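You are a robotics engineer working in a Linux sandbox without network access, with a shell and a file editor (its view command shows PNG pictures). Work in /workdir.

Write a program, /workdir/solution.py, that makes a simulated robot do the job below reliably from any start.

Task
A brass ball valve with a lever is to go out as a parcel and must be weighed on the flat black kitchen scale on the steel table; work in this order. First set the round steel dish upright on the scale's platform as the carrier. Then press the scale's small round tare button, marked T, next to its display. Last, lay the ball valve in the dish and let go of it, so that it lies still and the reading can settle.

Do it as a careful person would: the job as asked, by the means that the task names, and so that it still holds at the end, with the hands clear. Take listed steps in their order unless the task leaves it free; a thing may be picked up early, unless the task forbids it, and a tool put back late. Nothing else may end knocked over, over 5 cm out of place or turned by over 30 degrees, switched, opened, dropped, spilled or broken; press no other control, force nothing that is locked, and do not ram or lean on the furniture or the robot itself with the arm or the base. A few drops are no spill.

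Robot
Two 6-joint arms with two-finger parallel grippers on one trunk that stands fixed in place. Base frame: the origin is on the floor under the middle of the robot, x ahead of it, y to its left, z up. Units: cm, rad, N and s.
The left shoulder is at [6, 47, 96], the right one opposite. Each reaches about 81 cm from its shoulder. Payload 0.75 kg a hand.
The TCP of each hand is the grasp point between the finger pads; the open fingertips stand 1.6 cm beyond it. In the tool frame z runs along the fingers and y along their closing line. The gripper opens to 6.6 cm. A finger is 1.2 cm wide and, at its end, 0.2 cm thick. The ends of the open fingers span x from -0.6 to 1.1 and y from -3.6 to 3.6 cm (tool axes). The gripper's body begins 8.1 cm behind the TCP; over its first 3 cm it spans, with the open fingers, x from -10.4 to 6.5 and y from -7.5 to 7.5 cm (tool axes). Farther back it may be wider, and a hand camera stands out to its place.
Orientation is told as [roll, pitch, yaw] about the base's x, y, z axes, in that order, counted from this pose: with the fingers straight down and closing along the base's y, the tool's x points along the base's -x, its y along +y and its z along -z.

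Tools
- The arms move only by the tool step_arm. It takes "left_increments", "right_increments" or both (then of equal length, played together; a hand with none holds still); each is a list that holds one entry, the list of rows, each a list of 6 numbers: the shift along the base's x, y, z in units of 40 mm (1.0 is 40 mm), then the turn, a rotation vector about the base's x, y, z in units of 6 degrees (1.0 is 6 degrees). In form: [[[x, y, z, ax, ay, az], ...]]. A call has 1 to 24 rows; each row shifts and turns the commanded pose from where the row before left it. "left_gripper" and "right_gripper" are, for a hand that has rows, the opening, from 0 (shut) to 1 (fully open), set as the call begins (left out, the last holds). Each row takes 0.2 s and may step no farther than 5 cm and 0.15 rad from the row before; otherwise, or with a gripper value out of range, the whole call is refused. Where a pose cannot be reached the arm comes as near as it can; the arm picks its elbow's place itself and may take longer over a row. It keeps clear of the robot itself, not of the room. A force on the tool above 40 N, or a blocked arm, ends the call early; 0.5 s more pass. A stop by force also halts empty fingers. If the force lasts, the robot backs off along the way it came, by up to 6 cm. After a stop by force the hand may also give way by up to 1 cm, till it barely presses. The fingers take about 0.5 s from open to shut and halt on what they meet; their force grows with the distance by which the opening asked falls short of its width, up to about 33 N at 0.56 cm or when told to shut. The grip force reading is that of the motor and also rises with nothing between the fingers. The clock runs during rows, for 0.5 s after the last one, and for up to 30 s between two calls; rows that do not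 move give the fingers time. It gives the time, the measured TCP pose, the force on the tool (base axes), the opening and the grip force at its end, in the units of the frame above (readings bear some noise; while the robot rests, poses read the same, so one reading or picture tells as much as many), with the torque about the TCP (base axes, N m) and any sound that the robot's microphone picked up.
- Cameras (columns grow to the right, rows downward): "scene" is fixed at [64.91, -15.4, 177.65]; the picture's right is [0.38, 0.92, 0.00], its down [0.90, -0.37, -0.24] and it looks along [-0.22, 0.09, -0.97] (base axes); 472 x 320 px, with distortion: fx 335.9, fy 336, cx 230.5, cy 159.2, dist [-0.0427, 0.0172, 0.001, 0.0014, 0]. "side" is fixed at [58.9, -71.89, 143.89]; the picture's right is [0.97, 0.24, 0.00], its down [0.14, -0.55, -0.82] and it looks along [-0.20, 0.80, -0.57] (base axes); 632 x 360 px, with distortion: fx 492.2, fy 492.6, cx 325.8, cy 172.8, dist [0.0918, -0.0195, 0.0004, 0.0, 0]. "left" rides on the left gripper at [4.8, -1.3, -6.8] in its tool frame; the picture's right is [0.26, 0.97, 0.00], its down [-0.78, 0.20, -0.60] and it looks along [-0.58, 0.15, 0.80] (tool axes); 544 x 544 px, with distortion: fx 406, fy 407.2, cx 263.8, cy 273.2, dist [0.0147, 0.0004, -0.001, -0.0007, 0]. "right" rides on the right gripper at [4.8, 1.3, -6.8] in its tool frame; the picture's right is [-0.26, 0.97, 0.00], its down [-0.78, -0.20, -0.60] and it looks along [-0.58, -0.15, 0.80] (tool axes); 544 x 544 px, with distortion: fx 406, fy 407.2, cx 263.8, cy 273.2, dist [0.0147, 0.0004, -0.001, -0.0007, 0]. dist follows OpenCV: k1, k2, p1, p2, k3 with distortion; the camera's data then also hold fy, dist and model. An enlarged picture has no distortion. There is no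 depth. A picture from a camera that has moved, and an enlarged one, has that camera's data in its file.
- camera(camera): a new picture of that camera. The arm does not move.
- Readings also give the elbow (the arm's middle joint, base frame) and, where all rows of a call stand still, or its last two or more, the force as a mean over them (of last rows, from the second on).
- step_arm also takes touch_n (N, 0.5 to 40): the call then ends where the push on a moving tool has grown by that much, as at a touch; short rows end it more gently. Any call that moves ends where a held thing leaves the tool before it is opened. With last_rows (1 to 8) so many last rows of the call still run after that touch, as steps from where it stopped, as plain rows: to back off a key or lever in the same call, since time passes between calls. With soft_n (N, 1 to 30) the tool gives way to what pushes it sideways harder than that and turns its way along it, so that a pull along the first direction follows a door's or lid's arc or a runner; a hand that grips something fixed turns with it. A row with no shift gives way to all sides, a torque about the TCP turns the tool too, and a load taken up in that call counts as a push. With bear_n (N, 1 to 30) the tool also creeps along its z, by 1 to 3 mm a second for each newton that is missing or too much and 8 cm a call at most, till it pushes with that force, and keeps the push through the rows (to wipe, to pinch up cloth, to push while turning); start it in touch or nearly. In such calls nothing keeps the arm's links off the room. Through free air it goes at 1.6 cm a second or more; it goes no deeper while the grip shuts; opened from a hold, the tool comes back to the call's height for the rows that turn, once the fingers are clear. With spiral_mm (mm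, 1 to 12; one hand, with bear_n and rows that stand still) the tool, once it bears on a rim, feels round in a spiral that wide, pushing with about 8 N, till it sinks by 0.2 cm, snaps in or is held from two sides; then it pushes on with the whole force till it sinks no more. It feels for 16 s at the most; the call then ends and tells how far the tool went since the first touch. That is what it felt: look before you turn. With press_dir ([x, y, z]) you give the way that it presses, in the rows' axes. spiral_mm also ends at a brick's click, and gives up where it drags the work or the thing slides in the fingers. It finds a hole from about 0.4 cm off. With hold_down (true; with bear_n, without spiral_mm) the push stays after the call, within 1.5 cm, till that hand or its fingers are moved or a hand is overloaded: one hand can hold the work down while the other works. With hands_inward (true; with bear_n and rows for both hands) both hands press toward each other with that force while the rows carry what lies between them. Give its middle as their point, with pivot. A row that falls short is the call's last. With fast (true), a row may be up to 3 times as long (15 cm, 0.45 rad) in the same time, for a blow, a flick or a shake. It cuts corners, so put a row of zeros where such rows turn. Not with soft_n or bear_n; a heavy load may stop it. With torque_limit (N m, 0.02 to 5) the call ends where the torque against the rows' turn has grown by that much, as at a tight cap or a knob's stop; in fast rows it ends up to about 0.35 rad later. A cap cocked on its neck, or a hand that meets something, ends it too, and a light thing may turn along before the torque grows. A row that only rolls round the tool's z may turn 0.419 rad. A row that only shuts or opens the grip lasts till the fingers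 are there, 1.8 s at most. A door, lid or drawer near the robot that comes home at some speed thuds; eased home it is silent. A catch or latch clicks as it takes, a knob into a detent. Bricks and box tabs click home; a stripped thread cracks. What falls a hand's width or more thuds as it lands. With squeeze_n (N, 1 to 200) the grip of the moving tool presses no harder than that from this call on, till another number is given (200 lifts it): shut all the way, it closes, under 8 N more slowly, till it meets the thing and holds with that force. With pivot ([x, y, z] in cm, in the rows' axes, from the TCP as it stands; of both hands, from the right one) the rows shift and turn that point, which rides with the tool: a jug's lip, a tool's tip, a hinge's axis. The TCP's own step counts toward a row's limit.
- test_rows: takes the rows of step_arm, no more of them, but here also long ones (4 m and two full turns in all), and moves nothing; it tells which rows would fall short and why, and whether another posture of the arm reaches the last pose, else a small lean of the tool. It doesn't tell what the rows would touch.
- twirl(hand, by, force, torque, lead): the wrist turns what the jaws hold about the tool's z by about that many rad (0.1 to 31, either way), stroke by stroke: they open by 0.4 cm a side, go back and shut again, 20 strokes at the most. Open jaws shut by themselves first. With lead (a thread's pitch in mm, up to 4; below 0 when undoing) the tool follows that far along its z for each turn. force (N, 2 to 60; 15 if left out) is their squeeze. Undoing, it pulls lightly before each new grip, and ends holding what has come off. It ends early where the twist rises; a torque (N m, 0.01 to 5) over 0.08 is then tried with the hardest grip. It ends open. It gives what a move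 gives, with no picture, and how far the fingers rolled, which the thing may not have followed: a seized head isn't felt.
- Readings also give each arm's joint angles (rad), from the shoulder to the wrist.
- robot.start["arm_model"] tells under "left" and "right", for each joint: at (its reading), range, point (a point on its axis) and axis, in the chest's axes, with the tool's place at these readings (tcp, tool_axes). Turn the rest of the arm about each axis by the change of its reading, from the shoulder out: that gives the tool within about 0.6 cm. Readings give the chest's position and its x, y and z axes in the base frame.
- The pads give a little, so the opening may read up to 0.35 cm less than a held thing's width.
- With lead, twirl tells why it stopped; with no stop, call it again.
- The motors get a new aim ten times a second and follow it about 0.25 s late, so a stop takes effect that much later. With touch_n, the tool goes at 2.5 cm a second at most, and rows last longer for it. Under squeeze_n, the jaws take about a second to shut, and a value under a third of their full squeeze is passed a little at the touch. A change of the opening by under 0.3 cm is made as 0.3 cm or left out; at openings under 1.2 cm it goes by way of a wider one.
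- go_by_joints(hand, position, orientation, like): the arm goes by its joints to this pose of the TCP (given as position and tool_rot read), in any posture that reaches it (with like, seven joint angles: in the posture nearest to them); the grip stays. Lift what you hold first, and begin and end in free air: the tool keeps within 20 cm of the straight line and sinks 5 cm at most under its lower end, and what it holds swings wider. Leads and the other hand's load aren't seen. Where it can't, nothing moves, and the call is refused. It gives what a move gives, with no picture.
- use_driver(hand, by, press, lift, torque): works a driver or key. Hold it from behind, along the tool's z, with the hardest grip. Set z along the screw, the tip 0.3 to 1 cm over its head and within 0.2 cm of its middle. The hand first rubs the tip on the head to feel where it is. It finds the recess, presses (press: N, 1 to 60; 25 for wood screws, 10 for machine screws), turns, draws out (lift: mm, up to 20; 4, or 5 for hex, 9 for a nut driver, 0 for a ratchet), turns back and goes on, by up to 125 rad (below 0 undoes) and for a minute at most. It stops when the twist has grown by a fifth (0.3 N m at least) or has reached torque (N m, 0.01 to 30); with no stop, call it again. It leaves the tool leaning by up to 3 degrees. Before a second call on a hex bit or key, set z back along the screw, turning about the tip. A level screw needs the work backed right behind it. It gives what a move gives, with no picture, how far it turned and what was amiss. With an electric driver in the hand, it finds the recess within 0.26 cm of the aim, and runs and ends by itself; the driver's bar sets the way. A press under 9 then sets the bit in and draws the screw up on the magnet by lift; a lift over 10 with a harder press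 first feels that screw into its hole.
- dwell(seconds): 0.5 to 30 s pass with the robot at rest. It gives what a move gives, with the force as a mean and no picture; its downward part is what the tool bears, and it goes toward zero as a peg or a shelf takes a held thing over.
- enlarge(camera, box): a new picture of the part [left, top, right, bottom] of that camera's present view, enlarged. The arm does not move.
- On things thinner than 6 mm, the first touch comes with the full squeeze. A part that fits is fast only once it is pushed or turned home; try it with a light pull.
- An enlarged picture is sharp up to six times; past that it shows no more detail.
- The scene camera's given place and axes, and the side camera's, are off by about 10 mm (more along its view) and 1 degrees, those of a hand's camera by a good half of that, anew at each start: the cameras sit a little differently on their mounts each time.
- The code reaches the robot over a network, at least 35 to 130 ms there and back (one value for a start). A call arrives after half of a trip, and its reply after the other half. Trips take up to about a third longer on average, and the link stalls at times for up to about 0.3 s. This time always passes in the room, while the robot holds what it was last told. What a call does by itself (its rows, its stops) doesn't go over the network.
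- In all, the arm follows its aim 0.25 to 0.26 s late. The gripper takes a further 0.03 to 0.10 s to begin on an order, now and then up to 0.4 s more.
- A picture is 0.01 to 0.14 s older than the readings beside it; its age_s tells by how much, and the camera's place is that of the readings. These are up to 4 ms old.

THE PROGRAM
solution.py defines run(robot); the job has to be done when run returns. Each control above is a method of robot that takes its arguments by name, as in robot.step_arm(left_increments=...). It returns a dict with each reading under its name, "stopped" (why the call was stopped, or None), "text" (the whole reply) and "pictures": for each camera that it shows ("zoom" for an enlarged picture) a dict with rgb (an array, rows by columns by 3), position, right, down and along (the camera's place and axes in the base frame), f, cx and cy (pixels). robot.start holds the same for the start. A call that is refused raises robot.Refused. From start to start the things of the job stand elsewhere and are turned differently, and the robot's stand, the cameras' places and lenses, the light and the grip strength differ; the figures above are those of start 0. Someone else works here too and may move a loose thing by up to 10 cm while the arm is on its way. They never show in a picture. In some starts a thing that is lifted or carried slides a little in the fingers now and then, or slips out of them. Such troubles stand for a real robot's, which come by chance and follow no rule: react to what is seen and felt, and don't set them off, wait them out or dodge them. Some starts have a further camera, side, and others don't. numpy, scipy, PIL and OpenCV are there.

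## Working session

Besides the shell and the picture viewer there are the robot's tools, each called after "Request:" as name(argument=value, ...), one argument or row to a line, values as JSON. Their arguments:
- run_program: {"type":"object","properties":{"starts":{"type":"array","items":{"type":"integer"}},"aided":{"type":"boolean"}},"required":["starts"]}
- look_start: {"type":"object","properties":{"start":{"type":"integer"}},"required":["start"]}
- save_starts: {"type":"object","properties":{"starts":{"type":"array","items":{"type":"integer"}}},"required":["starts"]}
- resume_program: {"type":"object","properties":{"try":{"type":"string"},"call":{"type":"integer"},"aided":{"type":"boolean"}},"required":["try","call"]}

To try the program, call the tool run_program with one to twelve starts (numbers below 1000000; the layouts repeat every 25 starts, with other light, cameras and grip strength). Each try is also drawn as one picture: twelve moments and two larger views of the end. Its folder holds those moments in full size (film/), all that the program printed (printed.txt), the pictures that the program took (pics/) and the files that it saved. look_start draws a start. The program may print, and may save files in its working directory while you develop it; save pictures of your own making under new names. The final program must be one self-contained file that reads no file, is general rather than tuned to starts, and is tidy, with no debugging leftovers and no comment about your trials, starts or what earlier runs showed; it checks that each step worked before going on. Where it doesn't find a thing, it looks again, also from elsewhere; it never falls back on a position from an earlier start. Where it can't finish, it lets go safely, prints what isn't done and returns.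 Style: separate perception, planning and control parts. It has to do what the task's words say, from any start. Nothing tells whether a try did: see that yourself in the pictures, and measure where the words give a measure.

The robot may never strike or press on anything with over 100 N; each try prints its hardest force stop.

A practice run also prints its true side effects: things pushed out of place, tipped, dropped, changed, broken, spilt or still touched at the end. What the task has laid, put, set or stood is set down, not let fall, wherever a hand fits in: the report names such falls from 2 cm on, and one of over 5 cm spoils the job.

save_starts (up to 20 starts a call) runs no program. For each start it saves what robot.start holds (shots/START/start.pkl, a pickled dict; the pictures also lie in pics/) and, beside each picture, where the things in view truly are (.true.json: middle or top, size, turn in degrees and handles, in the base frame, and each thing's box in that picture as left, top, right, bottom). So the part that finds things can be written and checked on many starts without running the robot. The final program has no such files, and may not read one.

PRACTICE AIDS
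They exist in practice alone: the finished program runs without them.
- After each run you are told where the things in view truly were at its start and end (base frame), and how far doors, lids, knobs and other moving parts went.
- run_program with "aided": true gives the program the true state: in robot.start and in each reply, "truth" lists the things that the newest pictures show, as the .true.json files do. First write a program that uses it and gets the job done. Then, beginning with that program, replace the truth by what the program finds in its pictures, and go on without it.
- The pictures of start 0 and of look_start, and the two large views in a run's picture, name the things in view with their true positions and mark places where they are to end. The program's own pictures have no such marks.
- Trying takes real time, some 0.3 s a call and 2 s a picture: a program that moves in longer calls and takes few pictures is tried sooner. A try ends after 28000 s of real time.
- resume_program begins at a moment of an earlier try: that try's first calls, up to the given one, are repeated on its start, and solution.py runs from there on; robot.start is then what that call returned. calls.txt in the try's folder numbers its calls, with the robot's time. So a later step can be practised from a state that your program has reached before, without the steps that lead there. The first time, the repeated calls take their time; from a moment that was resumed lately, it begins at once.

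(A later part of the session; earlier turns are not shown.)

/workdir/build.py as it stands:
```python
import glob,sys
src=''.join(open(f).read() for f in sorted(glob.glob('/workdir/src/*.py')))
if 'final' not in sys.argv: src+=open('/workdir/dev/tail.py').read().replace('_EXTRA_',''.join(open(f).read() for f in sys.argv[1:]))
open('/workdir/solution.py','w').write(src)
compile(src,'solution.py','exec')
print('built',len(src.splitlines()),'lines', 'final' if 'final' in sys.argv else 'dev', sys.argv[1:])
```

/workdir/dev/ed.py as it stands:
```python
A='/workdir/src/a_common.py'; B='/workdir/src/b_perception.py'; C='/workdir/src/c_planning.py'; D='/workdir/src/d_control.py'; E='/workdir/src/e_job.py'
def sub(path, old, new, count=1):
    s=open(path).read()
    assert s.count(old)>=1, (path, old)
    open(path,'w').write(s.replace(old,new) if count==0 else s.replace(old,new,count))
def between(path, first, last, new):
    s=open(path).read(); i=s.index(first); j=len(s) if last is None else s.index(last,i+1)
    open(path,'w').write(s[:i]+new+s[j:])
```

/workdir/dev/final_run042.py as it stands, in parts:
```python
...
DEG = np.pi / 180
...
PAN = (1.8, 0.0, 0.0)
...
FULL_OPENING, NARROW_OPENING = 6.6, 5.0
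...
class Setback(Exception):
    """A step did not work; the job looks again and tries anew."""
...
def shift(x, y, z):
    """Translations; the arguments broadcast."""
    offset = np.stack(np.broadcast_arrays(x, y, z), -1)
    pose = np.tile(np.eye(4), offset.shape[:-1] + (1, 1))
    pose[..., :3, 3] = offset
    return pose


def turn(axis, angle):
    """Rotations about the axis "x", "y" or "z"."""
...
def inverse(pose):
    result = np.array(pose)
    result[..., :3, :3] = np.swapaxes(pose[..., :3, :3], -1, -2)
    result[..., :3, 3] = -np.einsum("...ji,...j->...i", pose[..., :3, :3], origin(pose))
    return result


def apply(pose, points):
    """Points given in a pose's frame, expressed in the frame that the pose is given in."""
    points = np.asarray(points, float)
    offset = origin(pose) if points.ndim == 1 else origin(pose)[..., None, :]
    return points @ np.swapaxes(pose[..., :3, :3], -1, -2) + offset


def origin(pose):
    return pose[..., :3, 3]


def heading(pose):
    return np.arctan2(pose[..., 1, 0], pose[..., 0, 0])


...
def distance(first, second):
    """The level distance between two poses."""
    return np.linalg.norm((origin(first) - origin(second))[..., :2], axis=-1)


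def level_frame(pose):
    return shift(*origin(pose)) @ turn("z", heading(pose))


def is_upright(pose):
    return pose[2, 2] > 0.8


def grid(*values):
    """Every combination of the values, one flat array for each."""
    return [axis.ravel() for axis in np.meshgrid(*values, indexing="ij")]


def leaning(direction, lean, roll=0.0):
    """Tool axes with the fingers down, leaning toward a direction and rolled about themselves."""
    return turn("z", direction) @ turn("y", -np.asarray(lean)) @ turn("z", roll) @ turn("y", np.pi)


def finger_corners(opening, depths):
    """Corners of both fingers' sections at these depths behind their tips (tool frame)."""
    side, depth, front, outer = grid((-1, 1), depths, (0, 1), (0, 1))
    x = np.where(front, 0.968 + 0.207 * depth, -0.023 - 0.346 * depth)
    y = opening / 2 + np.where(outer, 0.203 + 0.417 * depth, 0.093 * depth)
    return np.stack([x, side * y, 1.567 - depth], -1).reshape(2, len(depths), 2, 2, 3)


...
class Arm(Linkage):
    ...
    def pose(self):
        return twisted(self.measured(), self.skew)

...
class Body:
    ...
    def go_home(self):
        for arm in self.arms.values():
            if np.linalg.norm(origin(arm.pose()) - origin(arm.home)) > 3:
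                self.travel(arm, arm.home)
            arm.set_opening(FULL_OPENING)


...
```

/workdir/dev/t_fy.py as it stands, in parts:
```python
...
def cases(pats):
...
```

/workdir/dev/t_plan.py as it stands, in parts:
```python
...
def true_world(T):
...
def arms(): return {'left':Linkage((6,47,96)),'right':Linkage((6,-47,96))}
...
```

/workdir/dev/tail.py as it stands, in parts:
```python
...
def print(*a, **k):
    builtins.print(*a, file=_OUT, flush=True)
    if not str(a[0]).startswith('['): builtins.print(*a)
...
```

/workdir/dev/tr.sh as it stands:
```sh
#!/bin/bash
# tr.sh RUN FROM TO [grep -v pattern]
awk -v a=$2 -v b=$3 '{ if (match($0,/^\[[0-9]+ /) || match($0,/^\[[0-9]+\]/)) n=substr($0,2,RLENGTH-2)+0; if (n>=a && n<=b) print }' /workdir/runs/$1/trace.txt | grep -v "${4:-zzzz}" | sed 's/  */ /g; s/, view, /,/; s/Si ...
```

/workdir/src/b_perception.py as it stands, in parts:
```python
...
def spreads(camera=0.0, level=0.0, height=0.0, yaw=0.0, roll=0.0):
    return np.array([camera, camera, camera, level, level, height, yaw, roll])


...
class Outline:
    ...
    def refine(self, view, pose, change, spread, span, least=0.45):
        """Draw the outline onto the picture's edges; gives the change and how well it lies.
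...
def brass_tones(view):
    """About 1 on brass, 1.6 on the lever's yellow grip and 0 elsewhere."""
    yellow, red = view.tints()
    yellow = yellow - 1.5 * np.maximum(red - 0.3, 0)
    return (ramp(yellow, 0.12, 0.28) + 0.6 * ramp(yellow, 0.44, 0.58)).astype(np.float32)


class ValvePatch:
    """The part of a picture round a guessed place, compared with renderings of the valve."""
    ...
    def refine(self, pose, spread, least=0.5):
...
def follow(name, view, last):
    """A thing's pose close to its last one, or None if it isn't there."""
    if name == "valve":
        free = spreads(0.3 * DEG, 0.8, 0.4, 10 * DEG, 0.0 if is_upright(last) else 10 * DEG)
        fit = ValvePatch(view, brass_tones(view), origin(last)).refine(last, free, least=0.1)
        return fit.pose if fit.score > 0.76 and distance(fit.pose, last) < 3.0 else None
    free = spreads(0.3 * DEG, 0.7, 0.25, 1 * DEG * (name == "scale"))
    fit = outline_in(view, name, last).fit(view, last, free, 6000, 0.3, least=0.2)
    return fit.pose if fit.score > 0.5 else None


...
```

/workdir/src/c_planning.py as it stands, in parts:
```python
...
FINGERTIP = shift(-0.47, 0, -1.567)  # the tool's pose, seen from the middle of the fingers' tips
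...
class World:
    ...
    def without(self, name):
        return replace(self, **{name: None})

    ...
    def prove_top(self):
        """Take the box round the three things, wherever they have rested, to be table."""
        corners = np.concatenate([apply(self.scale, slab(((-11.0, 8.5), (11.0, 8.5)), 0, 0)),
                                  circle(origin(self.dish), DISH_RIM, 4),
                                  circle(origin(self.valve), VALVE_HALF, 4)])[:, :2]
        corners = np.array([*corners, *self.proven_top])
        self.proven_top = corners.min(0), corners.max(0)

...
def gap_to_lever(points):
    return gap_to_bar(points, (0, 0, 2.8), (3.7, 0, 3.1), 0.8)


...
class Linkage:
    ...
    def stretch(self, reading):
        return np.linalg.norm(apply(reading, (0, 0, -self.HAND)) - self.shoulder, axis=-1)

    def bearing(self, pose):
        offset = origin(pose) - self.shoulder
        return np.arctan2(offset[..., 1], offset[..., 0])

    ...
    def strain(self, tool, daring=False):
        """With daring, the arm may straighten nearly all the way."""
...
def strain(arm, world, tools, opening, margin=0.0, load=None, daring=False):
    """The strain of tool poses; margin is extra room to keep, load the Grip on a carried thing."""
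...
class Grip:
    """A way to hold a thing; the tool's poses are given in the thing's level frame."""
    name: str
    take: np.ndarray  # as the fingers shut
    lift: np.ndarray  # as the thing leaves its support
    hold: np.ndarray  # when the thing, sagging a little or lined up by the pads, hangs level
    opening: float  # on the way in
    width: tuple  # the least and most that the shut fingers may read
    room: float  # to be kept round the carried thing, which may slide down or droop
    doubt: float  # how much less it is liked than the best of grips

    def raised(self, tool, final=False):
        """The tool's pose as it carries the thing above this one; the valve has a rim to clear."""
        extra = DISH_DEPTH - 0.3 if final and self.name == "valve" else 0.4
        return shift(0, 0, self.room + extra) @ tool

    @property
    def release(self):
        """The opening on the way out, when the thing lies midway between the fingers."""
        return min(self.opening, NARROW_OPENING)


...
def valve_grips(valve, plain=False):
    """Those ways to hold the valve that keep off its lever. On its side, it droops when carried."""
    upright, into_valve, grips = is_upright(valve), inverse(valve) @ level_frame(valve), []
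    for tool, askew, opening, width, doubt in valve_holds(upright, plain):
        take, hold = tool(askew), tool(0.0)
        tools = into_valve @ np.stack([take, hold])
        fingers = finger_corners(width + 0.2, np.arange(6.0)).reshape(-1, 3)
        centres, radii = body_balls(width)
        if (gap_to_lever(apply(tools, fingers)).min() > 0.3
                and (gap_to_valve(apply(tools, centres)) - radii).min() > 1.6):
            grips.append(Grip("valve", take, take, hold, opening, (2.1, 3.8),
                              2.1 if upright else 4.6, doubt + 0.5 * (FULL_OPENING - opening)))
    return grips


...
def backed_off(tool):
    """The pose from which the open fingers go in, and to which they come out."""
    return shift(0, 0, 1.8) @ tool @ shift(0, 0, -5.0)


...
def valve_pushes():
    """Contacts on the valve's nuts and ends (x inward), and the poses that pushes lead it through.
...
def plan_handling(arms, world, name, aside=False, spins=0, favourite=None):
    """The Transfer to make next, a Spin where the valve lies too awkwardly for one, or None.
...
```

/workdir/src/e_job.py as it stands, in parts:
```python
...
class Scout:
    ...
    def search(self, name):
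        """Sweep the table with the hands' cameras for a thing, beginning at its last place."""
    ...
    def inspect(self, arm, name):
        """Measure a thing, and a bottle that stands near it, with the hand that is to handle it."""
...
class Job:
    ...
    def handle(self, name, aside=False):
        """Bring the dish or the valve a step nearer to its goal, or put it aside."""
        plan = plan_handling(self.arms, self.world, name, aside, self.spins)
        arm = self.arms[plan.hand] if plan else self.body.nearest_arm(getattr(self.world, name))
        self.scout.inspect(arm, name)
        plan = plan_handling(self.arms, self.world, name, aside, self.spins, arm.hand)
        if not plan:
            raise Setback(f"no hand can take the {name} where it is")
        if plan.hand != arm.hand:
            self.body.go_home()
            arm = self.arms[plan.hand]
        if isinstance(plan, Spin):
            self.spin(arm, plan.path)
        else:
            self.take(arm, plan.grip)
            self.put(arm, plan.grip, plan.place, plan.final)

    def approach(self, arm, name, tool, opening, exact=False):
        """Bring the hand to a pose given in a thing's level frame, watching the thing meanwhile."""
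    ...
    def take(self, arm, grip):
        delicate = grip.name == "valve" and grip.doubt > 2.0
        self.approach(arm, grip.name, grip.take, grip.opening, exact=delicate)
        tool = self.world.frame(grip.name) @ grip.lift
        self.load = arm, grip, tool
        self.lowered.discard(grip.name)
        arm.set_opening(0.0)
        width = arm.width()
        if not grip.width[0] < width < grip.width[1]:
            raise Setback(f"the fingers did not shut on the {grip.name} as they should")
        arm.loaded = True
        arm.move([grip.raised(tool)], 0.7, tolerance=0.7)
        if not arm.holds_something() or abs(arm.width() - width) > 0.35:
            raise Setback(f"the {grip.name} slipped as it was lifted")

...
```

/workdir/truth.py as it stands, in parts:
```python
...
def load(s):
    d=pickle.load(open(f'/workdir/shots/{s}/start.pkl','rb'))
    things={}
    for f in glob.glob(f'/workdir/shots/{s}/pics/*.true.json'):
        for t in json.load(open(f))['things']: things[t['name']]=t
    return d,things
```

```bash
cd /workdir; cat > dev/t_fy3.py <<'EOF'
exec(open('/workdir/dev/t_fy.py').read().split("if __name__")[0])
rows=[]; rng=np.random.default_rng(0)
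for r,n,v,w,T,P in cases(['02[67]_*','036_*','04[56]_*']):
    last=w.valve; tones=brass_tones(v)
    sp=spreads(.3*DEG,.8,.4,0,0 if is_upright(last) else 10*DEG)
    good=ValvePatch(v,tones,origin(last)).refine(last,sp,.1)
    if good.score<.76: continue
    for _ in range(3):
        a=rng.uniform(0,6.3); d=rng.uniform(3,8); dy=rng.uniform(-.45,.45)
        g=shift(d*np.cos(a),d*np.sin(a),0)@good.pose@turn('z',dy)
        f=ValvePatch(v,tones,origin(g)).refine(g,sp,.1)
        rows.append((f.score,distance(f.pose,g),distance(f.pose,good.pose),dy/DEG,d))
r=np.array(rows); q=r[(r[:,1]<3)&(r[:,0]>.55)]; print(len(r)); print(q[np.argsort(-q[:,0])][:40])
EOF
time python dev/t_fy3.py
```

```text
738
[[  0.94   2.11   1.94  -4.86   3.15]
 [  0.94   1.95   1.11 -15.77   3.06]
 [  0.92   2.35   1.6   -9.32   3.35]
 [  0.92   1.22   3.24 -23.06   3.73]
 [  0.91   1.74   2.85 -21.41   4.  ]
 [  0.89   2.75   0.81  -7.59   3.41]
 [  0.89   2.56   1.08   6.55   3.11]
 [  0.87   2.72   1.51 -16.5    3.89]
 [  0.87   2.75   0.74  -5.6    3.47]
 [  0.86   2.52   1.62  -6.5    4.01]
 [  0.86   2.22   1.81   7.03   3.41]
 [  0.86   2.51   2.    -3.35   4.04]
 [  0.85   2.64   1.23  -3.18   3.87]
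 [  0.85   1.65   1.65  25.6    3.26]
 [  0.84   1.29   2.22 -22.67   3.04]
 [  0.84   1.5    2.15 -13.4    3.14]
 [  0.84   1.52   3.18 -12.96   4.68]
 [  0.84   1.73   3.4    5.46   4.85]
 [  0.83   2.52   1.39  -9.29   3.87]
 [  0.83   2.71   1.39  13.54   3.71]
 [  0.83   2.43   1.17 -12.42   3.55]
 [  0.83   2.26   1.29   4.75   3.53]
 [  0.83   2.7    1.06   1.15   3.57]
 [  0.82   2.37   1.98   3.66   3.87]
 [  0.82   1.91   2.59  17.6    4.38]
 [  0.81   2.22   1.55  -6.92   3.74]
 [  0.81   2.76   1.13   2.99   3.81]
 [  0.81   2.83   0.97 -11.33   3.49]
 [  0.81   2.01   1.01   8.56   3.02]
 [  0.81   2.57   1.27 -10.51   3.55]
 [  0.81   2.16   3.54  -2.99   5.25]
 [  0.8    2.54   1.07 -13.03   3.59]
 [  0.8    2.47   0.72  -8.26   3.14]
 [  0.8    2.38   2.07  -6.53   3.62]
 [  0.8    2.37   1.68  -5.32   4.05]
 [  0.79   2.69   0.37  10.98   3.06]
 [  0.79   2.54   3.24  23.63   5.6 ]
 [  0.79   2.59   1.63 -22.62   4.22]
 [  0.79   1.66   1.66   3.77   3.12]
 [  0.79   2.11   1.65 -18.48   3.41]]
real	0m51.766s
user	0m55.370s
sys	0m12.759s
```

```bash
cd /workdir && cat > dev/t_sp.py <<'EOF'
src=open('/workdir/dev/t_mc2.py').read().rsplit("if __name__",1)[0]; exec(src)
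s,x,y,yaw=int(sys.argv[1]),*map(float,sys.argv[2:5])
d,T=load(s); w=true_world(T); A=arms(); old=w.dish
if len(sys.argv)>5: w.dish=w.scale@shift(*PAN)
w.valve=shift(x,y,86.75)@turn('z',yaw*DEG); w.prove_top(); world=w
frame, others = level_frame(world.valve), world.without("valve")
contacts, motions = valve_pushes()
push, way, lean = grid(range(len(contacts)), np.arange(-30, 31, 10) * DEG, np.r_[25:50:8, 52:59:2] * DEG)
frames = frame @ motions[push][:, [0, *range(6)]]
tips = frames @ contacts[push, None] @ shift(np.r_[-2.2, [-0.3] * 6], 0, 0)
into_valve = inverse(frames @ inverse(frame) @ world.valve)
fingers = finger_corners(0.0, np.arange(6.0)).reshape(-1, 3)
for hand, arm in A.items():
    direction = arm.bearing(frame) + way
    axes = leaning(direction, lean)[:, None]
    tools = shift(*np.moveaxis(origin(tips), -1, 0)) @ axes @ FINGERTIP
    entry = np.stack([tools[:, 0], backed_off(tools[:, 0])], 1)
    c = np.c_[strain(arm, world, entry, 0.0, daring=True), strain(arm, others, tools, 0.0, daring=True)]
    facing = np.cos(heading(tips) - direction[:, None]).min(1)
    lever = gap_to_lever(apply(into_valve @ tools, fingers)).min((1, 2))
    cm=np.where(facing>.25,c.max(1),np.inf)
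    for i in np.argsort(cm)[:6]:
        print(hand,origin(contacts[push[i]]),'arc %.0f way %.0f lean %.0f facing %.2f lever %.2f'%(heading(motions[push[i],-1])/DEG,way[i]/DEG,lean[i]/DEG,facing[i],lever[i]),np.round(c[i],0),'stretch',arm.stretch(tools[i,[1,-1]]))
EOF
python dev/t_sp.py 23 69.3 5.5 -120; python dev/t_sp.py 23 73.7 7.3 -140
```

```text
left [-3.3  -1.32 -0.2 ] arc -25 way 0 lean 52 facing 0.93 lever 1.99 [ 8.  3.  8.  8.  9. 10. 12. 14. 18.] stretch [57.45 59.5 ]
left [ 3.3  -1.32 -0.2 ] arc 25 way 0 lean 54 facing 0.88 lever 1.39 [14.  6. 14. 13. 14. 15. 16. 16. 18.] stretch [57.33 59.43]
left [-3.3  -1.32 -0.2 ] arc -25 way 0 lean 52 facing 0.93 lever 1.99 [ 8.  3.  8.  8.  9. 10. 12. 14. 18.] stretch [57.45 59.55]
left [ 3.3  -1.32 -0.2 ] arc 25 way 10 lean 54 facing 0.95 lever 1.60 [11.  1. 11. 10.  9.  9. 11. 14. 19.] stretch [57.84 59.96]
left [-3.3  -1.32 -0.2 ] arc -25 way 0 lean 54 facing 0.93 lever 2.06 [15.  8. 15. 13. 13. 14. 15. 16. 19.] stretch [56.94 59.  ]
left [-3.3  -1.32 -0.2 ] arc -25 way 10 lean 52 facing 0.85 lever 1.65 [ 8.  1.  8.  8.  9. 10. 12. 15. 19.] stretch [57.61 59.63]
right [ 4.25 -0.   -0.2 ] arc -25 way 0 lean 58 facing 0.94 lever 1.44 [ 8.  9.  8. 20. 20. 20. 21. 22. 25.] stretch [60.02 60.32]
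right [ 4.25 -0.   -0.2 ] arc -25 way 10 lean 58 facing 0.97 lever 1.46 [ 9.  1.  9. 28. 26. 26. 27. 28. 31.] stretch [60.46 60.62]
right [ 4.25 -0.   -0.2 ] arc -25 way -10 lean 58 facing 0.86 lever 1.40 [ 8.  3.  8. 25. 24. 25. 27. 29. 33.] stretch [60.3  60.72]
right [ 4.25 -0.   -0.2 ] arc -25 way 0 lean 56 facing 0.94 lever 1.36 [ 8.  3.  8. 27. 27. 27. 28. 30. 34.] stretch [60.47 60.77]
right [ 3.3  -1.32 -0.2 ] arc 25 way 0 lean 58 facing 0.35 lever 1.07 [20.  4. 20. 31. 30. 30. 31. 33. 36.] stretch [60.61 60.8 ]
right [ 4.25 -0.   -0.2 ] arc -40 way 0 lean 58 facing 0.94 lever 1.44 [ 8.  9.  8. 20. 20. 21. 24. 31. 42.] stretch [60.02 61.04]
left [ 4.25 -0.   -0.2 ] arc -70 way 0 lean 54 facing 0.34 lever 0.89 [24.  1. 24. 30. 18. 15. 14. 13. 14.] stretch [60.07 57.62]
left [ 4.25 -0.   -0.2 ] arc -55 way 0 lean 54 facing 0.34 lever 0.89 [24.  1. 24. 30. 20. 16. 14. 14. 13.] stretch [60.07 57.41]
left [ 4.25 -0.   -0.2 ] arc -40 way 0 lean 54 facing 0.34 lever 0.89 [24.  1. 24. 30. 22. 18. 15. 14. 14.] stretch [60.07 57.63]
left [ 4.25 -0.   -0.2 ] arc -25 way 0 lean 54 facing 0.34 lever 0.89 [24.  1. 24. 30. 24. 21. 18. 16. 15.] stretch [60.07 58.26]
left [ 4.25 -0.   -0.2 ] arc -85 way 0 lean 54 facing 0.34 lever 0.89 [24.  1. 24. 30. 17. 14. 13. 14. 15.] stretch [60.07 58.25]
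left [ 4.25 -0.   -0.2 ] arc -40 way 0 lean 52 facing 0.34 lever 0.82 [25.  2. 25. 34. 22. 16. 13. 11. 10.] stretch [60.57 58.13]
right [ 4.25 -0.   -0.2 ] arc -25 way 0 lean 58 facing 0.92 lever 1.43 [ 116.    6.  116.  495.  551.  636.  759.  934. 1184.] stretch [64.27 65.4 ]
right [ 4.25 -0.   -0.2 ] arc 25 way 0 lean 58 facing 0.90 lever 1.42 [ 116.    6.  116.  495.  561.  658.  798.  997. 1282.] stretch [64.27 65.5 ]
right [ 4.25 -0.   -0.2 ] arc -25 way 10 lean 58 facing 0.83 lever 1.38 [ 153.    8.  153.  650.  711.  806.  945. 1145. 1430.] stretch [64.62 65.65]
right [ 4.25 -0.   -0.2 ] arc 25 way -10 lean 58 facing 0.81 lever 1.37 [ 151.    8.  151.  645.  718.  828.  987. 1215. 1540.] stretch [64.61 65.74]
right [ 4.25 -0.   -0.2 ] arc -25 way 0 lean 56 facing 0.92 lever 1.35 [ 163.    9.  163.  699.  778.  898. 1071. 1318. 1671.] stretch [64.71 65.85]
right [ 4.25 -0.   -0.2 ] arc -25 way -10 lean 58 facing 0.97 lever 1.46 [ 151.    8.  151.  645.  731.  858. 1041. 1301. 1674.] stretch [64.61 65.85]
```

```bash
cd /workdir && cat > dev/t_moves.py <<'EOF'
import re,glob,numpy as np
n=0
for f in sorted(glob.glob('/workdir/runs/*/trace.txt')):
    prev={}; txt=open(f).read().splitlines()
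    if not any('| true' in l for l in txt): continue
    n+=any('valve' in l and '> take' in l for l in txt)
    for l in txt:
        m=re.search(r'(sight|follow)\((valve|dish|scale).*true \[(.*?)\] yaw (-?[\d.]+)',l)
        if not m: continue
        p=np.array([*map(float,m[3].split(',')),float(m[4])]); name=m[2]
        if name in prev and m[1]=='follow' and np.linalg.norm(p[:2]-prev[name][:2])>2:
            print(f.split('/')[3],name,prev[name][[0,1,3]],'moved',np.round((p-prev[name])[[0,1,3]],1),'%.1f'%np.linalg.norm(p[:2]-prev[name][:2]))
        prev[name]=p
print(n)
EOF
python dev/t_moves.py; for d in runs/*/; do if [ -f $d/printed.txt ]; then grep -h -m1 "is not where\|no longer where" $d/printed.txt; fi; done | sort | uniq -c; ls runs/*/printed.txt | wc -l
```

```text
010_start7 dish [ 43.7 -15.1 -55. ] moved [-0.1 -2.   0. ] 2.0
011_start11 dish [  42.5  -14.9 -161. ] moved [-0.7 -5.9 -1. ] 5.9
011_start9 dish [  47.3   -7.6 -116. ] moved [-4.4 -2.9  0. ] 5.3
012_start105 dish [ 38.1 -20.4  18. ] moved [ 4.8 -4.7  0. ] 6.7
012_start106 dish [ 48.3  -4.9 131. ] moved [-4.8 -8.3 -3. ] 9.6
012_start112 dish [ 45.8 -11.5  88. ] moved [-7.3  6.1 -2. ] 9.5
014_start101 dish [54.  13.4 56. ] moved [7.4 3.7 7. ] 8.3
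014_start107 dish [ 43.7 -15.1 -55. ] moved [-0.4  4.2  1. ] 4.2
014_start122 dish [  41.4   -6.7 -115. ] moved [-0.2  8.2 -1. ] 8.2
014_start125 dish [ 39.5 -23.2 -26. ] moved [4.9 5.7 1. ] 7.5
014_start7 dish [ 43.7 -15.1 -55. ] moved [-0.6  5.2 -1. ] 5.2
015_start139 dish [ 54.1  19.3 171. ] moved [  3.8   0.5 -16. ] 3.8
015_start140 valve [ 74.1 -15.7  42. ] moved [  3.5   9.3 -14. ] 9.9
015_start142 dish [37.7 -5.6 12. ] moved [ 3.2 -9.2  1. ] 9.7
015_start145 dish [  49.2   -5.  -159. ] moved [ 5.8 -2.8  0. ] 6.4
016_start126 dish [ 40.8 -11.1  55. ] moved [1.9 8.  0. ] 8.2
016_start128 dish [ 41.3 -21.8 -22. ] moved [-1.2 -5.   2. ] 5.1
016_start139 dish [ 40.3   1.  172. ] moved [ 2.2 -6.9  0. ] 7.2
016_start145 dish [  49.2   -5.  -159. ] moved [-0.2 -6.6  0. ] 6.6
018_start206 valve [ 44.8  -2.4 -75. ] moved [  7.   -2.6 -17. ] 7.5
018_start211 dish [  42.5  -14.9 -161. ] moved [-2.4 -7.1 -2. ] 7.5
023_start233 dish [ 38.9 -25.2  98. ] moved [3.9 1.7 2. ] 4.3
024_start304 dish [54.7 11.1 23. ] moved [3.3 4.  1. ] 5.2
024_start305 dish [ 38.1 -20.4  18. ] moved [ 2.  -5.5  5. ] 5.9
024_start306 dish [ 48.3  -4.9 131. ] moved [7.6 3.5 0. ] 8.4
026_start309 dish [  47.5   -8.4 -127. ] moved [ 2.5 -5.1 -3. ] 5.7
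026_start311 dish [  43.8  -10.1 -157. ] moved [-1.1  8.1  2. ] 8.2
027_start316 dish [  45.3   -5.5 -121. ] moved [-5.4  2.7  1. ] 6.0
027_start319 dish [  40.7   -5.3 -149. ] moved [ 4.3 -7.7  3. ] 8.8
030_start407 dish [ 43.7 -15.1 -55. ] moved [ 2.  -9.1  1. ] 9.3
035_start405 valve [  61.4   -9.7 -156. ] moved [ -6.1  -6.3 -11. ] 8.8
035_start417 dish [37.7 -5.6 12. ] moved [ 7.2 -3.6 -2. ] 8.0
035_start422 dish [  39.7  -17.1 -120. ] moved [ 4.  -5.7  8. ] 7.0
041_start646 dish [ 40.3  -9.2 107. ] moved [ 0.1 -5.7  0. ] 5.7
045_start12 valve [ 66.5 -14.1  12. ] moved [-6.9 -0.9  1. ] 7.0
046_start15 valve [ 43.4   0.7 -12. ] moved [-3.1 -8.6 24. ] 9.1
046_start18 valve [ 62.6  -5.3 162. ] moved [ 4.6  4.8 11. ] 6.6
046_start23 valve [  65.4    3.3 -120. ] moved [  8.3   4.  -20. ] 9.2
046_start3 dish [40.  -7.7  1. ] moved [-0.6 -7.2  1. ] 7.2
106
      1 PINCH 20 1.3 setback the valve is not where it was seen
      1 Setback: the dish is no longer where it was seen
     43 Setback: the dish is not where it was seen
      3 Setback: the scale is not where it was seen
      1 Setback: the valve is no longer where it was seen
     15 Setback: the valve is not where it was seen
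230
```

```bash
cd /workdir && cat > /tmp/e.py <<'EOF'
exec(open('/workdir/dev/ed.py').read())
sub(B,'''    """A thing's pose close to its last one, or None if it isn't there."""
    if name == "valve":
        free = spreads(0.3 * DEG, 0.8, 0.4, 10 * DEG, 0.0 if is_upright(last) else 10 * DEG)''','''    """A thing's pose close to its last one, or None if it isn't there.

    The valve keeps its heading, which a close and low view tells poorly.
    """
    if name == "valve":
        free = spreads(0.3 * DEG, 0.8, 0.4, roll=0.0 if is_upright(last) else 10 * DEG)''')
between(E,'        self.scout.inspect(arm, name)\n        plan = plan_handling','        if isinstance(plan, Spin)','''        for _ in self.arms:
            self.scout.inspect(arm, name)
            plan = plan_handling(self.arms, self.world, name, aside, self.spins, arm.hand)
            if not plan:
                raise Setback(f"no hand can take the {name} where it is")
            if plan.hand == arm.hand:
                break
            self.body.go_home()
            arm = self.arms[plan.hand]
''')
EOF
python /tmp/e.py && awk 'length>100' src/*.py; python build.py; W=190 dev/tr.sh 046_start3 135 241 "sight\|opening\|survey" | head -70
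```

```text
built 1923 lines dev []
[135] move(1..[42.29 -3.61 87.37] yaw 153 tilt 35, 0.80, 0.45) -> None left err [-0. 0.08 0.08] F [-11.3, 18.5, 2.4] w 6.60
[137] move(1..[42.29 -3.61 89.87] yaw 153 tilt 35, 0.70) -> None left err [ 0.01 0.06 -0.2 ] F [0.7, 0.4, -11.9] w 2.55| true [45.2, -5.2, 89.4] yaw -27.0 tilt 1
[137] > put(left, Grip(valve at [-3.09 0. 0.63] lean 35 askew 0 open 6.6), [59.75 7.09 89.93] yaw -30, True)
[ !! stopped at call 138 stopped in row 11 (left hand): the held thing left the tool; the commanded pose is now the stretch ['53.9', '42.9']
[138] move(2..[57.08 8.64 95.22] yaw 150 tilt 35, 1.60, 0.70) RAISED 
Setback: the left arm was held up: stopped in row 11 (left hand): the held thing left the tool; the commanded pose is now the measured one
[141] move(1..[ 46.43 6.15 103.63] yaw 145 tilt 35, 1.00) -> None left err [-0.1 -0.05 -1.13] F [4.1, -2.6, -5.6] w 5.00
[142] move(2..[ 29. 33. 110.] yaw 180, 3.00, inf) -> None left err [ 0.18 -0.26 -0.16] F [10.5, -7.5, 5.7] w 5.00
[145] plan_handling(valve (False, 0)) -> Transfer(right Grip(valve at [-2.51 -0. 0.63] lean 35 askew 0 open 5.0) to [42.24 -7.24 86.82] yaw -75 final False cost 4.2) (0.6s)
[145] > inspect(right, valve)
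[146] move(2..[45.75 -8.87 98.6 ] yaw -138 tilt 15, 3.00, inf) -> None right err [ 0.14 -0.12 -0.28] F [-14.2, -14.4, -4.7] w 6.55
[147] plan_handling(valve (False, 0, 'right')) -> Spin(right [ 3.3 -1.62 -0.2 ] -> [ 3.37 2.94 -0.2 ] lean 33 cost 7.4) (3.9s)
[147] > spin(right, 7..[3.79 2.76 1.37] yaw -24 tilt 33)
[149] move(2..[44.21 -5.09 94.07] yaw -157 tilt 33, 3.00, inf) -> None right err [ 0.11 0.05 -0.11] F [3.2, 2.7, 6.6] w 0.00
[150] follow(valve, right) -> [ 0.05 -0.83 0. ] yaw 0 [52.01 -4.68 86.65] yaw -135 tilt 77| true [52.7, -5.1, 86.6] yaw -135.0 tilt 105
[151] move(1..[45.62 -5.19 90.72] yaw -158 tilt 33, 0.80, inf) -> None right err [-0.12 0. -0.09] F [-0.5, 2.0, 5.1] w 0.00
[152] follow(valve, right) -> [-0.15 0.11 0. ] yaw 0 [51.86 -4.57 86.61] yaw -133 tilt 78| true [52.7, -5.1, 86.6] yaw -135.0 tilt 105
[153] move(1..[46.62 -4.8 87.98] yaw -156 tilt 33, 0.80, 0.45) -> None right err [-0.04 0.08 0.02] F [-10.6, -11.3, 3.0] w 0.00
[154] move(6..[51.32 -9.23 87.98] yaw -156 tilt 33, 0.45) -> None right err [-0.07 -0.04 -0.14] F [-13.6, -11.4, 1.0] w 0.00
[155] move(2..[ 48.83 -10.33 93.97] yaw -156 tilt 33, 1.00) -> None right err [ 0.12 -0.07 0.16] F [12.9, 11.7, -3.6] w 0.00
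[156] move(2..[ 29. -33. 110.] yaw 180, 3.00, inf) -> None right err [-0.1 0.2 -0.01] F [0.3, 1.4, -8.2] w 0.00
[159] plan_handling(valve (False, 1)) -> Transfer(right Grip(valve at [-2.52 -0.05 0.63] lean 35 askew -20 open 6.6) to [42.24 -7.24 86.82] yaw -75 final False cost 4.9) (0.9s)
[159] > inspect(right, valve)
[160] move(2..[46.54 -9.36 98.59] yaw -139 tilt 15, 3.00, inf) -> None right err [ 0.16 0.06 -0.07] F [-14.1, -13.0, -3.9] w 6.60
[161] plan_handling(valve (False, 1, 'right')) -> Transfer(right Grip(valve at [-2.52 -0.05 0.63] lean 35 askew -20 open 6.6) to [42.24 -7.24 86.82] yaw -75 final False cost 6.0) (1.0s)
[161] > take(right, Grip(valve at [-2.52 -0.05 0.63] lean 35 askew -20 open 6.6))
[162] move(2..[51.87 -5.09 93.3 ] yaw -102 tilt 35, 3.00, inf) -> None right err [-0.1 -0.08 0.02] F [-17.6, -11.4, -1.4] w 6.60
[163] follow(valve, right) -> [ 0.62 -0.49 0. ] yaw 0 [53.49 -5.25 86.91] yaw -85 tilt 72| true [53.7, -5.4, 86.6] yaw -84.0 tilt 105
[164] move(1..[52.88 -3.99 90.2 ] yaw -105 tilt 35, 0.80, inf) -> None right err [ 0.08 -0.13 -0.02] F [-17.9, -14.1, 0.0] w 6.60
[165] follow(valve, right) -> [-0.16 -0.28 0. ] yaw 0 [53.33 -5.53 86.97] yaw -86 tilt 72| true [53.7, -5.4, 86.6] yaw -84.0 tilt 105
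[166] move(1..[53.08 -3.02 87.61] yaw -106 tilt 35, 0.80, 0.45) -> None right err [ 0.08 -0.05 0.15] F [-17.9, -13.7, 1.4] w 6.60
[167] follow(valve, right) RAISED | true [53.7, -5.4, 86.6] yaw -84.0 tilt 105
Setback: the valve is not where it was seen
[168] move(1..[52.38 -5.83 93.65] yaw -105 tilt 35, 1.00) -> None right err [0.07 0. 0.06] F [18.0, 13.5, -2.3] w 6.60
[169] move(2..[ 29. -33. 110.] yaw 180, 3.00, inf) -> None right err [-0.05 0.08 -0.04] F [7.3, 6.3, 3.7] w 6.60
[171] plan_handling(valve (False, 1)) -> Transfer(right Grip(valve at [-2.52 -0.05 0.63] lean 35 askew -20 open 6.6) to [42.24 -7.24 86.82] yaw -75 final False cost 4.6) (0.8s)
[171] > inspect(right, valve)
[172] move(2..[46.52 -9.43 98.6 ] yaw -139 tilt 15, 3.00, inf) -> None right err [-0.03 0.05 0.01] F [-15.5, -14.2, -5.5] w 6.60
[173] plan_handling(valve (False, 1, 'right')) -> Transfer(right Grip(valve at [-2.52 -0.05 0.63] lean 35 askew -20 open 6.6) to [42.24 -7.24 86.82] yaw -75 final False cost 6.9) (0.9s)
[173] > take(right, Grip(valve at [-2.52 -0.05 0.63] lean 35 askew -20 open 6.6))
[174] move(2..[51.91 -4.97 93.27] yaw -103 tilt 35, 3.00, inf) -> None right err [ 0.01 -0.02 -0.13] F [-21.1, -12.8, -2.5] w 6.60
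[175] follow(valve, right) -> [ 0.55 -0.59 0. ] yaw 0 [53.45 -5.25 86.88] yaw -86 tilt 73| true [53.7, -5.5, 86.6] yaw -84.0 tilt 105
[176] move(1..[52.87 -3.98 90.16] yaw -106 tilt 35, 0.80, inf) -> None right err [-0.1 0.07 0.01] F [-16.3, -13.6, 0.5] w 6.60
[177] follow(valve, right) -> [-0.06 -0.25 0. ] yaw 0 [53.39 -5.5 86.99] yaw -84 tilt 77| true [53.7, -5.5, 86.6] yaw -84.0 tilt 105
[178] move(1..[53.09 -3. 87.63] yaw -104 tilt 35, 0.80, 0.45) -> None right err [0.16 0.13 0. ] F [-18.3, -13.9, 0.4] w 6.60
[179] follow(valve, right) -> [0. 0. 0.] yaw 0 [53.39 -5.5 86.99] yaw -84 tilt 77| true [53.7, -5.5, 86.6] yaw -84.0 tilt 105
[180] move(1..[53.09 -3. 87.63] yaw -104 tilt 35, 0.80, 0.30) -> None right err [-0.08 0.1 0.15] F [21.4, 15.2, -4.4] w 6.60
[182] move(1..[53.09 -3. 92.63] yaw -104 tilt 35, 0.70) -> None right err [ 0. -0.05 0.17] F [-1.4, 0.5, -11.1] w 2.55| true [52.9, -5.8, 90.7] yaw -104.0 tilt 117
[182] > put(right, Grip(valve at [-2.52 -0.05 0.63] lean 35 askew -20 open 6.6), [42.24 -7.24 86.82] yaw -75, False)
[183] move(2..[41.59 -4.82 92.45] yaw -75 tilt 35, 1.60, 0.70) -> None right err [-0.05 -0.2 0.05] F [-17.9, -11.9, -4.3] w 2.55| true [42.6, -7.7, 90.5] yaw -75.0 tilt 118
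[183] > set_down(right, Grip(valve at [-2.52 -0.05 0.63] lean 35 askew -20 open 6.6), [41.59 -4.82 87.45] yaw -75 tilt 35)
[192] feel_down([41.59 -4.82 85.95] yaw -75 tilt 35, 0.60) -> None [41.53 -4.63 89.62] yaw -75 tilt 36 F [2.7, 3.5, 7.4] w 2.55
[195] move(1..[42.2 -7.43 95.51] yaw -75 tilt 36, 1.00) -> None right err [-0.2 0.2 -0.09] F [1.1, 1.7, -8.0] w 4.95
[197] move(2..[ 29. -33. 110.] yaw 180, 3.00, inf) -> None right err [ 0.05 0.02 -0.09] F [0.4, 1.3, -8.7] w 4.95
[200] plan_handling(valve (False, 1)) -> Transfer(left Grip(valve at [-2.79 0. 0.63] lean 35 askew 0 open 6.6) to [59.55 6.86 89.93] yaw -50 final True cost 0.6) (0.5s)
[200] > inspect(left, valve)
[201] move(2..[37.74 -1.35 95.92] yaw 124 tilt 20, 3.00, inf) -> None left err [-0.04 0.3 -0.1 ] F [-11.9, 18.2, -2.2] w 6.60
[202] plan_handling(valve (False, 1, 'left')) -> Transfer(left Grip(valve at [-2.79 0. 0.63] lean 35 askew 0 open 6.6) to [59.55 6.86 89.93] yaw -50 final True cost 0.6) (0.5s)
[202] > take(left, Grip(valve at [-2.79 0. 0.63] lean 35 askew 0 open 6.6))
[203] move(2..[40.63 -2.01 93.32] yaw 108 tilt 35, 3.00, inf) -> None left err [ 0.05 -0.02 0.05] F [0.1, -1.5, 5.9] w 6.60
[204] follow(valve, left) -> [-0.03 -0.02 0. ] yaw 0 [42.31 -7.43 86.7 ] yaw -73 tilt 73| true [42.8, -7.6, 86.6] yaw -74.0 tilt 105
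[205] move(1..[41.13 -3.52 89.98] yaw 107 tilt 35, 0.80, inf) -> None left err [-0.06 -0.01 -0.15] F [-12.1, 15.6, 1.2] w 6.60
[206] follow(valve, left) -> [0.04 0.18 0. ] yaw 0 [42.35 -7.24 86.73] yaw -73 tilt 72| true [42.8, -7.6, 86.6] yaw -74.0 tilt 105
[207] move(1..[41.52 -4.58 87.37] yaw 107 tilt 35, 0.80, 0.45) -> None left err [ 0.07 -0.1 0.06] F [-13.3, 14.3, 1.8] w 6.60
[209] move(1..[41.52 -4.58 92.37] yaw 107 tilt 35, 0.70) -> None left err [-0.14 0.07 -0.25] F [0.9, -0.6, -12.8] w 2.55| true [42.6, -7.4, 91.6] yaw -72.0 tilt 116
[209] > put(left, Grip(valve at [-2.79 0. 0.63] lean 35 askew 0 open 6.6), [59.55 6.86 89.93] yaw -50, True)
[210] move(2..[57.76 9. 97.72] yaw 130 tilt 35, 1.60, 0.70) -> None left err [-0.12 -0.12 0.23] F [-24.1, 15.7, -6.7] w 2.55| true [59.8, 6.8, 97.4] yaw -49.0 tilt 116
[211] follow(dish, left, 2..[59.43 6.74 97.32] yaw -50 tilt 72) -> [-0.39 0.02 0. ] yaw 0 [58.59 7.57 86.92] yaw 0| true [58.7, 7.5, 88.9] yaw 19.0
[211] > set_down(left, Grip(valve at [-2.79 0. 0.63] lean 35 askew 0 open 6.6), [57.37 9.02 90.57] yaw 130 tilt 35)
[232] feel_down([57.37 9.02 89.07] yaw 130 tilt 35, 0.60) -> None [57.5 8.92 90.29] yaw 129 tilt 36 F [8.7, -6.6, 7.9] w 2.55
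```

```bash
cd /workdir && cat > /tmp/e.py <<'EOF'
exec(open('/workdir/dev/ed.py').read())
sub(C,'''    doubt: float  # how much less it is liked than the best of grips
''','''    doubt: float  # how much less it is liked than the best of grips
    slight: bool = False  # whether just the fingers' tips get a hold
''')
sub(C,'''                              2.1 if upright else 4.6, doubt + 0.5 * (FULL_OPENING - opening)))''','''                              2.1 if upright else 4.6, doubt + 0.5 * (FULL_OPENING - opening),
                              slight=tool.func is pinching))''')
sub(E,'''        delicate = grip.name == "valve" and grip.doubt > 2.0
        self.approach(arm, grip.name, grip.take, grip.opening, exact=delicate)
''','''        self.approach(arm, grip.name, grip.take, grip.opening, exact=grip.slight)
''')
EOF
python /tmp/e.py && awk 'length>100' src/*.py; python build.py; cat runs/044_start46221/calls.txt | sed -n '80,95p' | cut -c1-150
```

```text
built 1924 lines dev []
80 135.5 s step_arm
81 137.3 s step_arm
82 141.5 s step_arm
83 143.3 s step_arm
84 143.5 s enlarge
85 144.0 s camera
86 149.6 s step_arm
87 149.7 s camera
88 153.2 s step_arm
89 153.3 s camera
90 158.1 s step_arm
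91 158.2 s camera
92 164.9 s step_arm
93 165.0 s camera
94 168.2 s step_arm
95 170.2 s step_arm
```

Request:
resume_program(
  try="044_start46221",
  call=89,
  aided=true,
)

```text
start 46221: the program ran to its end; ended at 479 s after 156 calls; force stops 0; side effects: none; picture: runs/047_start46221/film.png
truly, at the start (base frame, cm): steel parts dish middle [40.6, -18.4, 87.1], turned 99.0 degrees; kitchen scale pan top [53.8, 7.4, 86.8], turned -90.0 degrees; kitchen scale tare button middle [43.4, 1.9, 86.9], slid to -0.0 (shut 0.0, open 0.2); ball valve middle [66.2, -8.5, 87.2], turned -12.0 degrees; kitchen scale middle [52.0, 7.4, 85.9], turned -90.0 degrees; stirring rod middle [50.0, -41.5, 85.3], turned 4.0 degrees; safety goggles middle [44.0, -53.0, 88.7], turned -70.0 degrees
truly, at the end (base frame, cm): steel parts dish middle [54.1, 7.3, 88.9], turned 133.0 degrees; kitchen scale pan top [53.8, 7.4, 86.8], turned -90.0 degrees; kitchen scale tare button middle [43.4, 1.9, 86.9], slid to -0.0 (shut 0.0, open 0.2); ball valve middle [51.3, 8.1, 91.3], turned 22.0 degrees; safety goggles middle [44.0, -53.0, 88.7], turned -70.0 degrees; stirring rod middle [50.0, -41.5, 85.3], turned 4.0 degrees; ball valve lever middle [52.9, 9.8, 93.1], turned to -0.0 degrees (shut 90.0, open 0.0); kitchen scale middle [52.0, 7.4, 85.9], turned -90.0 degrees; lab beaker middle [59.8, -55.0, 89.7], turned 0.0 degrees
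truly, parts that move: kitchen scale tare button slides from 0 (shut) to 2 (open) mm: -0 at the start, -0 to 2 on the way, -0 at the end; ball valve lever turns from 90 (shut) to 0 (open) degrees: 0 at the start, 0 to 0 on the way, -0 at the end
   !! heard 79 click
Done: the valve lies in the dish on the tared scale.
calls 156 clock 478.8 stops 0
```

```bash
cd /workdir && cat runs/021_start90024/printed.txt | head; grep -c . runs/021_start90024/calls.txt; ls -t runs | head -3
```

```text
Setback: the valve is not where it was seen
Setback: no hand can take the valve where it is
Setback: no hand can take the valve where it is
Setback: no hand can take the valve where it is
Setback: no hand can take the valve where it is
Setback: no hand can take the valve where it is
Setback: no hand can take the valve where it is
Setback: no hand can take the valve where it is
Setback: no hand can take the valve where it is
Setback: no hand can take the valve where it is
166
047_start46221
046_start23
046_start3
```

```bash
cd /workdir && W=200 dev/tr.sh 047_start46221 85 160 "sight\|survey" | grep -v "opening" | tail -48; ls runs/047_start46221/film
```

```text
[103] follow(valve, right) -> [ 0.19 -0.04 0. ] yaw 0 [71.51 -8.97 86.5 ] yaw -14| true [72.0, -8.8, 87.2] yaw -15.0
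[104] move(1..[64.51 -8.06 87.63] yaw -140 tilt 52, 0.80, 0.45) -> None right err [-0.07 0.09 0.01] F [-22.6, -14.5, 1.9] w 0.00
[105] move(6..[ 67.8 -12.19 87.63] yaw -140 tilt 52, 0.45) -> None right err [-0.06 0.21 -0.03] F [-25.4, -11.6, 2.7] w 0.00
[106] move(2..[ 64.78 -14.73 92.51] yaw -140 tilt 52, 1.00) -> None right err [ 0.03 -0. 0. ] F [18.4, 8.5, -6.7] w 0.00
[107] move(2..[ 29. -33. 110.] yaw 180, 3.00, inf) -> None right err [0.15 0.01 0.18] F [9.8, 6.3, 5.0] w 0.00
[108] > search(scale)
[109] move(2..[ 37.71 15.34 108.52] yaw 138 tilt 15, 3.00, inf) -> None left err [-0.12 0.25 0.11] F [-10.8, 10.9, -7.0] w 6.58
[111] move(2..[ 29. 33. 110.] yaw 180, 3.00, inf) -> None left err [ 0.04 -0.22 0.01] F [11.8, -8.7, 6.5] w 6.58
[111] > search(dish)
[112] move(2..[ 39.59 15.36 108.2 ] yaw 139 tilt 15, 3.00, inf) -> None left err [-0.07 0.3 0.09] F [-12.7, 13.5, -7.7] w 6.58
[114] move(2..[ 29. 33. 110.] yaw 180, 3.00, inf) -> None left err [ 0.17 -0.25 -0.06] F [11.3, -9.1, 6.3] w 6.58
[114] > search(valve)
[115] move(2..[ 50.93 -16.66 103.82] yaw -150 tilt 30, 3.00, inf) -> None right err [-0.21 -0.07 0.14] F [-15.9, -11.1, -5.3] w 6.58
[117] move(2..[ 29. -33. 110.] yaw 180, 3.00, inf) -> None right err [ 0.24 -0.03 0.01] F [10.9, 7.9, 5.2] w 6.58
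[117] plan_handling(valve (False, 1)) -> Transfer(right Grip(valve at [-3.27 -0.14 0.84] lean 60 askew 20 open 6.6) to [53.71 6.9 90.21] yaw 20 final True cost 11.9) (4.2s)
[117] > inspect(right, valve)
[118] move(2..[ 62.18 -13.03 94.37] yaw -150 tilt 40, 3.00, inf) -> None right err [ 0.05 -0.09 -0.2 ] F [-21.7, -12.8, -2.7] w 6.58
[119] plan_handling(valve (False, 1, 'right')) -> Transfer(right Grip(valve at [-3.19 -0.12 0.92] lean 56 askew 20 open 6.6) to [52.02 6.28 90.21] yaw 20 final True cost 9.7) (3.8s)
[119] > take(right, Grip(valve at [-3.19 -0.12 0.92] lean 56 askew 20 open 6.6))
[120] move(2..[ 65.08 -10.6 92.59] yaw -161 tilt 56, 3.00, inf) -> None right err [-0.08 0.07 -0.1 ] F [-16.9, -13.5, 3.2] w 6.58
[121] follow(valve, right) -> [ 0.07 -0.05 0. ] yaw 0 [72.27 -9.28 86.7 ] yaw -1| true [72.5, -9.1, 87.2] yaw -2.0
[122] move(1..[67.31 -9.92 89.69] yaw -161 tilt 56, 0.80, inf) -> None right err [-0.07 -0.09 0.01] F [-21.1, -16.6, 2.4] w 6.58
[123] follow(valve, right) -> [0.2 0.05 0. ] yaw 0 [72.47 -9.23 86.54] yaw -1| true [72.5, -9.1, 87.2] yaw -2.0
[124] move(1..[69.28 -9.27 87.46] yaw -161 tilt 56, 0.80, 0.45) -> None right err [ 0.02 0.13 -0.07] F [-24.7, -19.2, 2.9] w 6.58
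[125] follow(valve, right) -> [-0.1 -0.04 0. ] yaw 0 [72.37 -9.28 86.45] yaw -1| true [72.5, -9.1, 87.2] yaw -2.0
[126] move(1..[69.18 -9.32 87.37] yaw -161 tilt 56, 0.80, 0.30) -> None right err [0.11 0.08 0.01] F [17.9, 13.5, -6.9] w 6.58
[128] move(1..[69.18 -9.32 89.87] yaw -161 tilt 56, 0.70) -> None right err [-0.04 -0.01 0.35] F [23.8, 15.3, -9.0] w 2.55| true [72.0, -8.0, 89.9] yaw 21.0 tilt 3
[128] > put(right, Grip(valve at [-3.19 -0.12 0.92] lean 56 askew 20 open 6.6), [52.02 6.28 90.21] yaw 20, True)
[129] move(2..[48.51 5.01 95.78] yaw -160 tilt 56, 1.60, 0.70) -> None right err [-0.12 -0.2 0.01] F [-12.2, -22.3, -2.3] w 2.55| true [51.1, 6.3, 95.1] yaw 22.0 tilt 5
[130] follow(dish, right, 2..[51.9 6.09 94.88] yaw 20) -> [-0.1 0.92 0. ] yaw 0 [52.76 7.51 87.37] yaw 0| true [54.1, 7.3, 88.9] yaw 133.0
[130] > set_down(right, Grip(valve at [-3.19 -0.12 0.92] lean 56 askew 20 open 6.6), [48.4 5.92 91.13] yaw -160 tilt 56)
[138] feel_down([48.4 5.92 89.63] yaw -160 tilt 56, 0.60) -> None [48.46 6.07 93.37] yaw -160 tilt 57 F [1.0, 4.6, 6.6] w 2.55
[141] move(1..[44.61 4.59 97.94] yaw -160 tilt 57, 1.00) -> None right err [ 0.16 0.08 -0.2 ] F [12.5, 22.5, -1.1] w 4.97
[142] move(2..[ 29. -33. 110.] yaw 180, 3.00, inf) -> None right err [-0.01 -0.03 0.12] F [10.2, 6.4, 5.4] w 4.97
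[143] > search(scale)
[144] move(2..[ 37.54 15.2 108.69] yaw 137 tilt 15, 3.00, inf) -> None left err [ 0. 0.24 -0.01] F [-12.0, 13.1, -8.2] w 6.58
[146] move(2..[ 29. 33. 110.] yaw 180, 3.00, inf) -> None left err [ 0.01 -0.08 -0.15] F [12.3, -9.0, 6.7] w 6.58
[146] > search(dish)
[147] move(2..[ 39.37 16.18 108.29] yaw 140 tilt 15, 3.00, inf) -> None left err [ 0.05 0.07 -0.03] F [-9.7, 9.9, -4.9] w 6.58
[149] move(2..[ 29. 33. 110.] yaw 180, 3.00, inf) -> None left err [-0.07 -0.1 -0.05] F [11.9, -9.5, 7.9] w 6.58
[149] > search(valve)
[150] move(2..[ 38.67 16.18 111.29] yaw 139 tilt 15, 3.00, inf) -> None left err [-0.02 0.02 0.07] F [-12.0, 13.6, -10.8] w 6.58
[152] move(2..[ 29. 33. 110.] yaw 180, 3.00, inf) -> None left err [ 0.11 -0.1 0.03] F [11.7, -9.2, 7.4] w 6.58
[154] move(2..[38.92 8.82 97.46] yaw 131 tilt 5, 3.00, inf) -> None left err [-0.02 0.21 0.16] F [-14.9, 18.7, -6.9] w 6.58
[156] move(2..[ 29. 33. 110.] yaw 180, 3.00, inf) -> None left err [-0.02 -0.12 -0.17] F [12.5, -9.5, 7.8] w 6.58
[156] display_is_zero() -> False 
Done: the valve lies in the dish on the tared scale.
calls 156 clock 478.8 stops 0
00_0s.png
01_23s.png
02_48s.png
03_76s.png
04_102s.png
05_130s.png
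06_158s.png
07_203s.png
08_253s.png
09_319s.png
10_399s.png
11_479s.png
```

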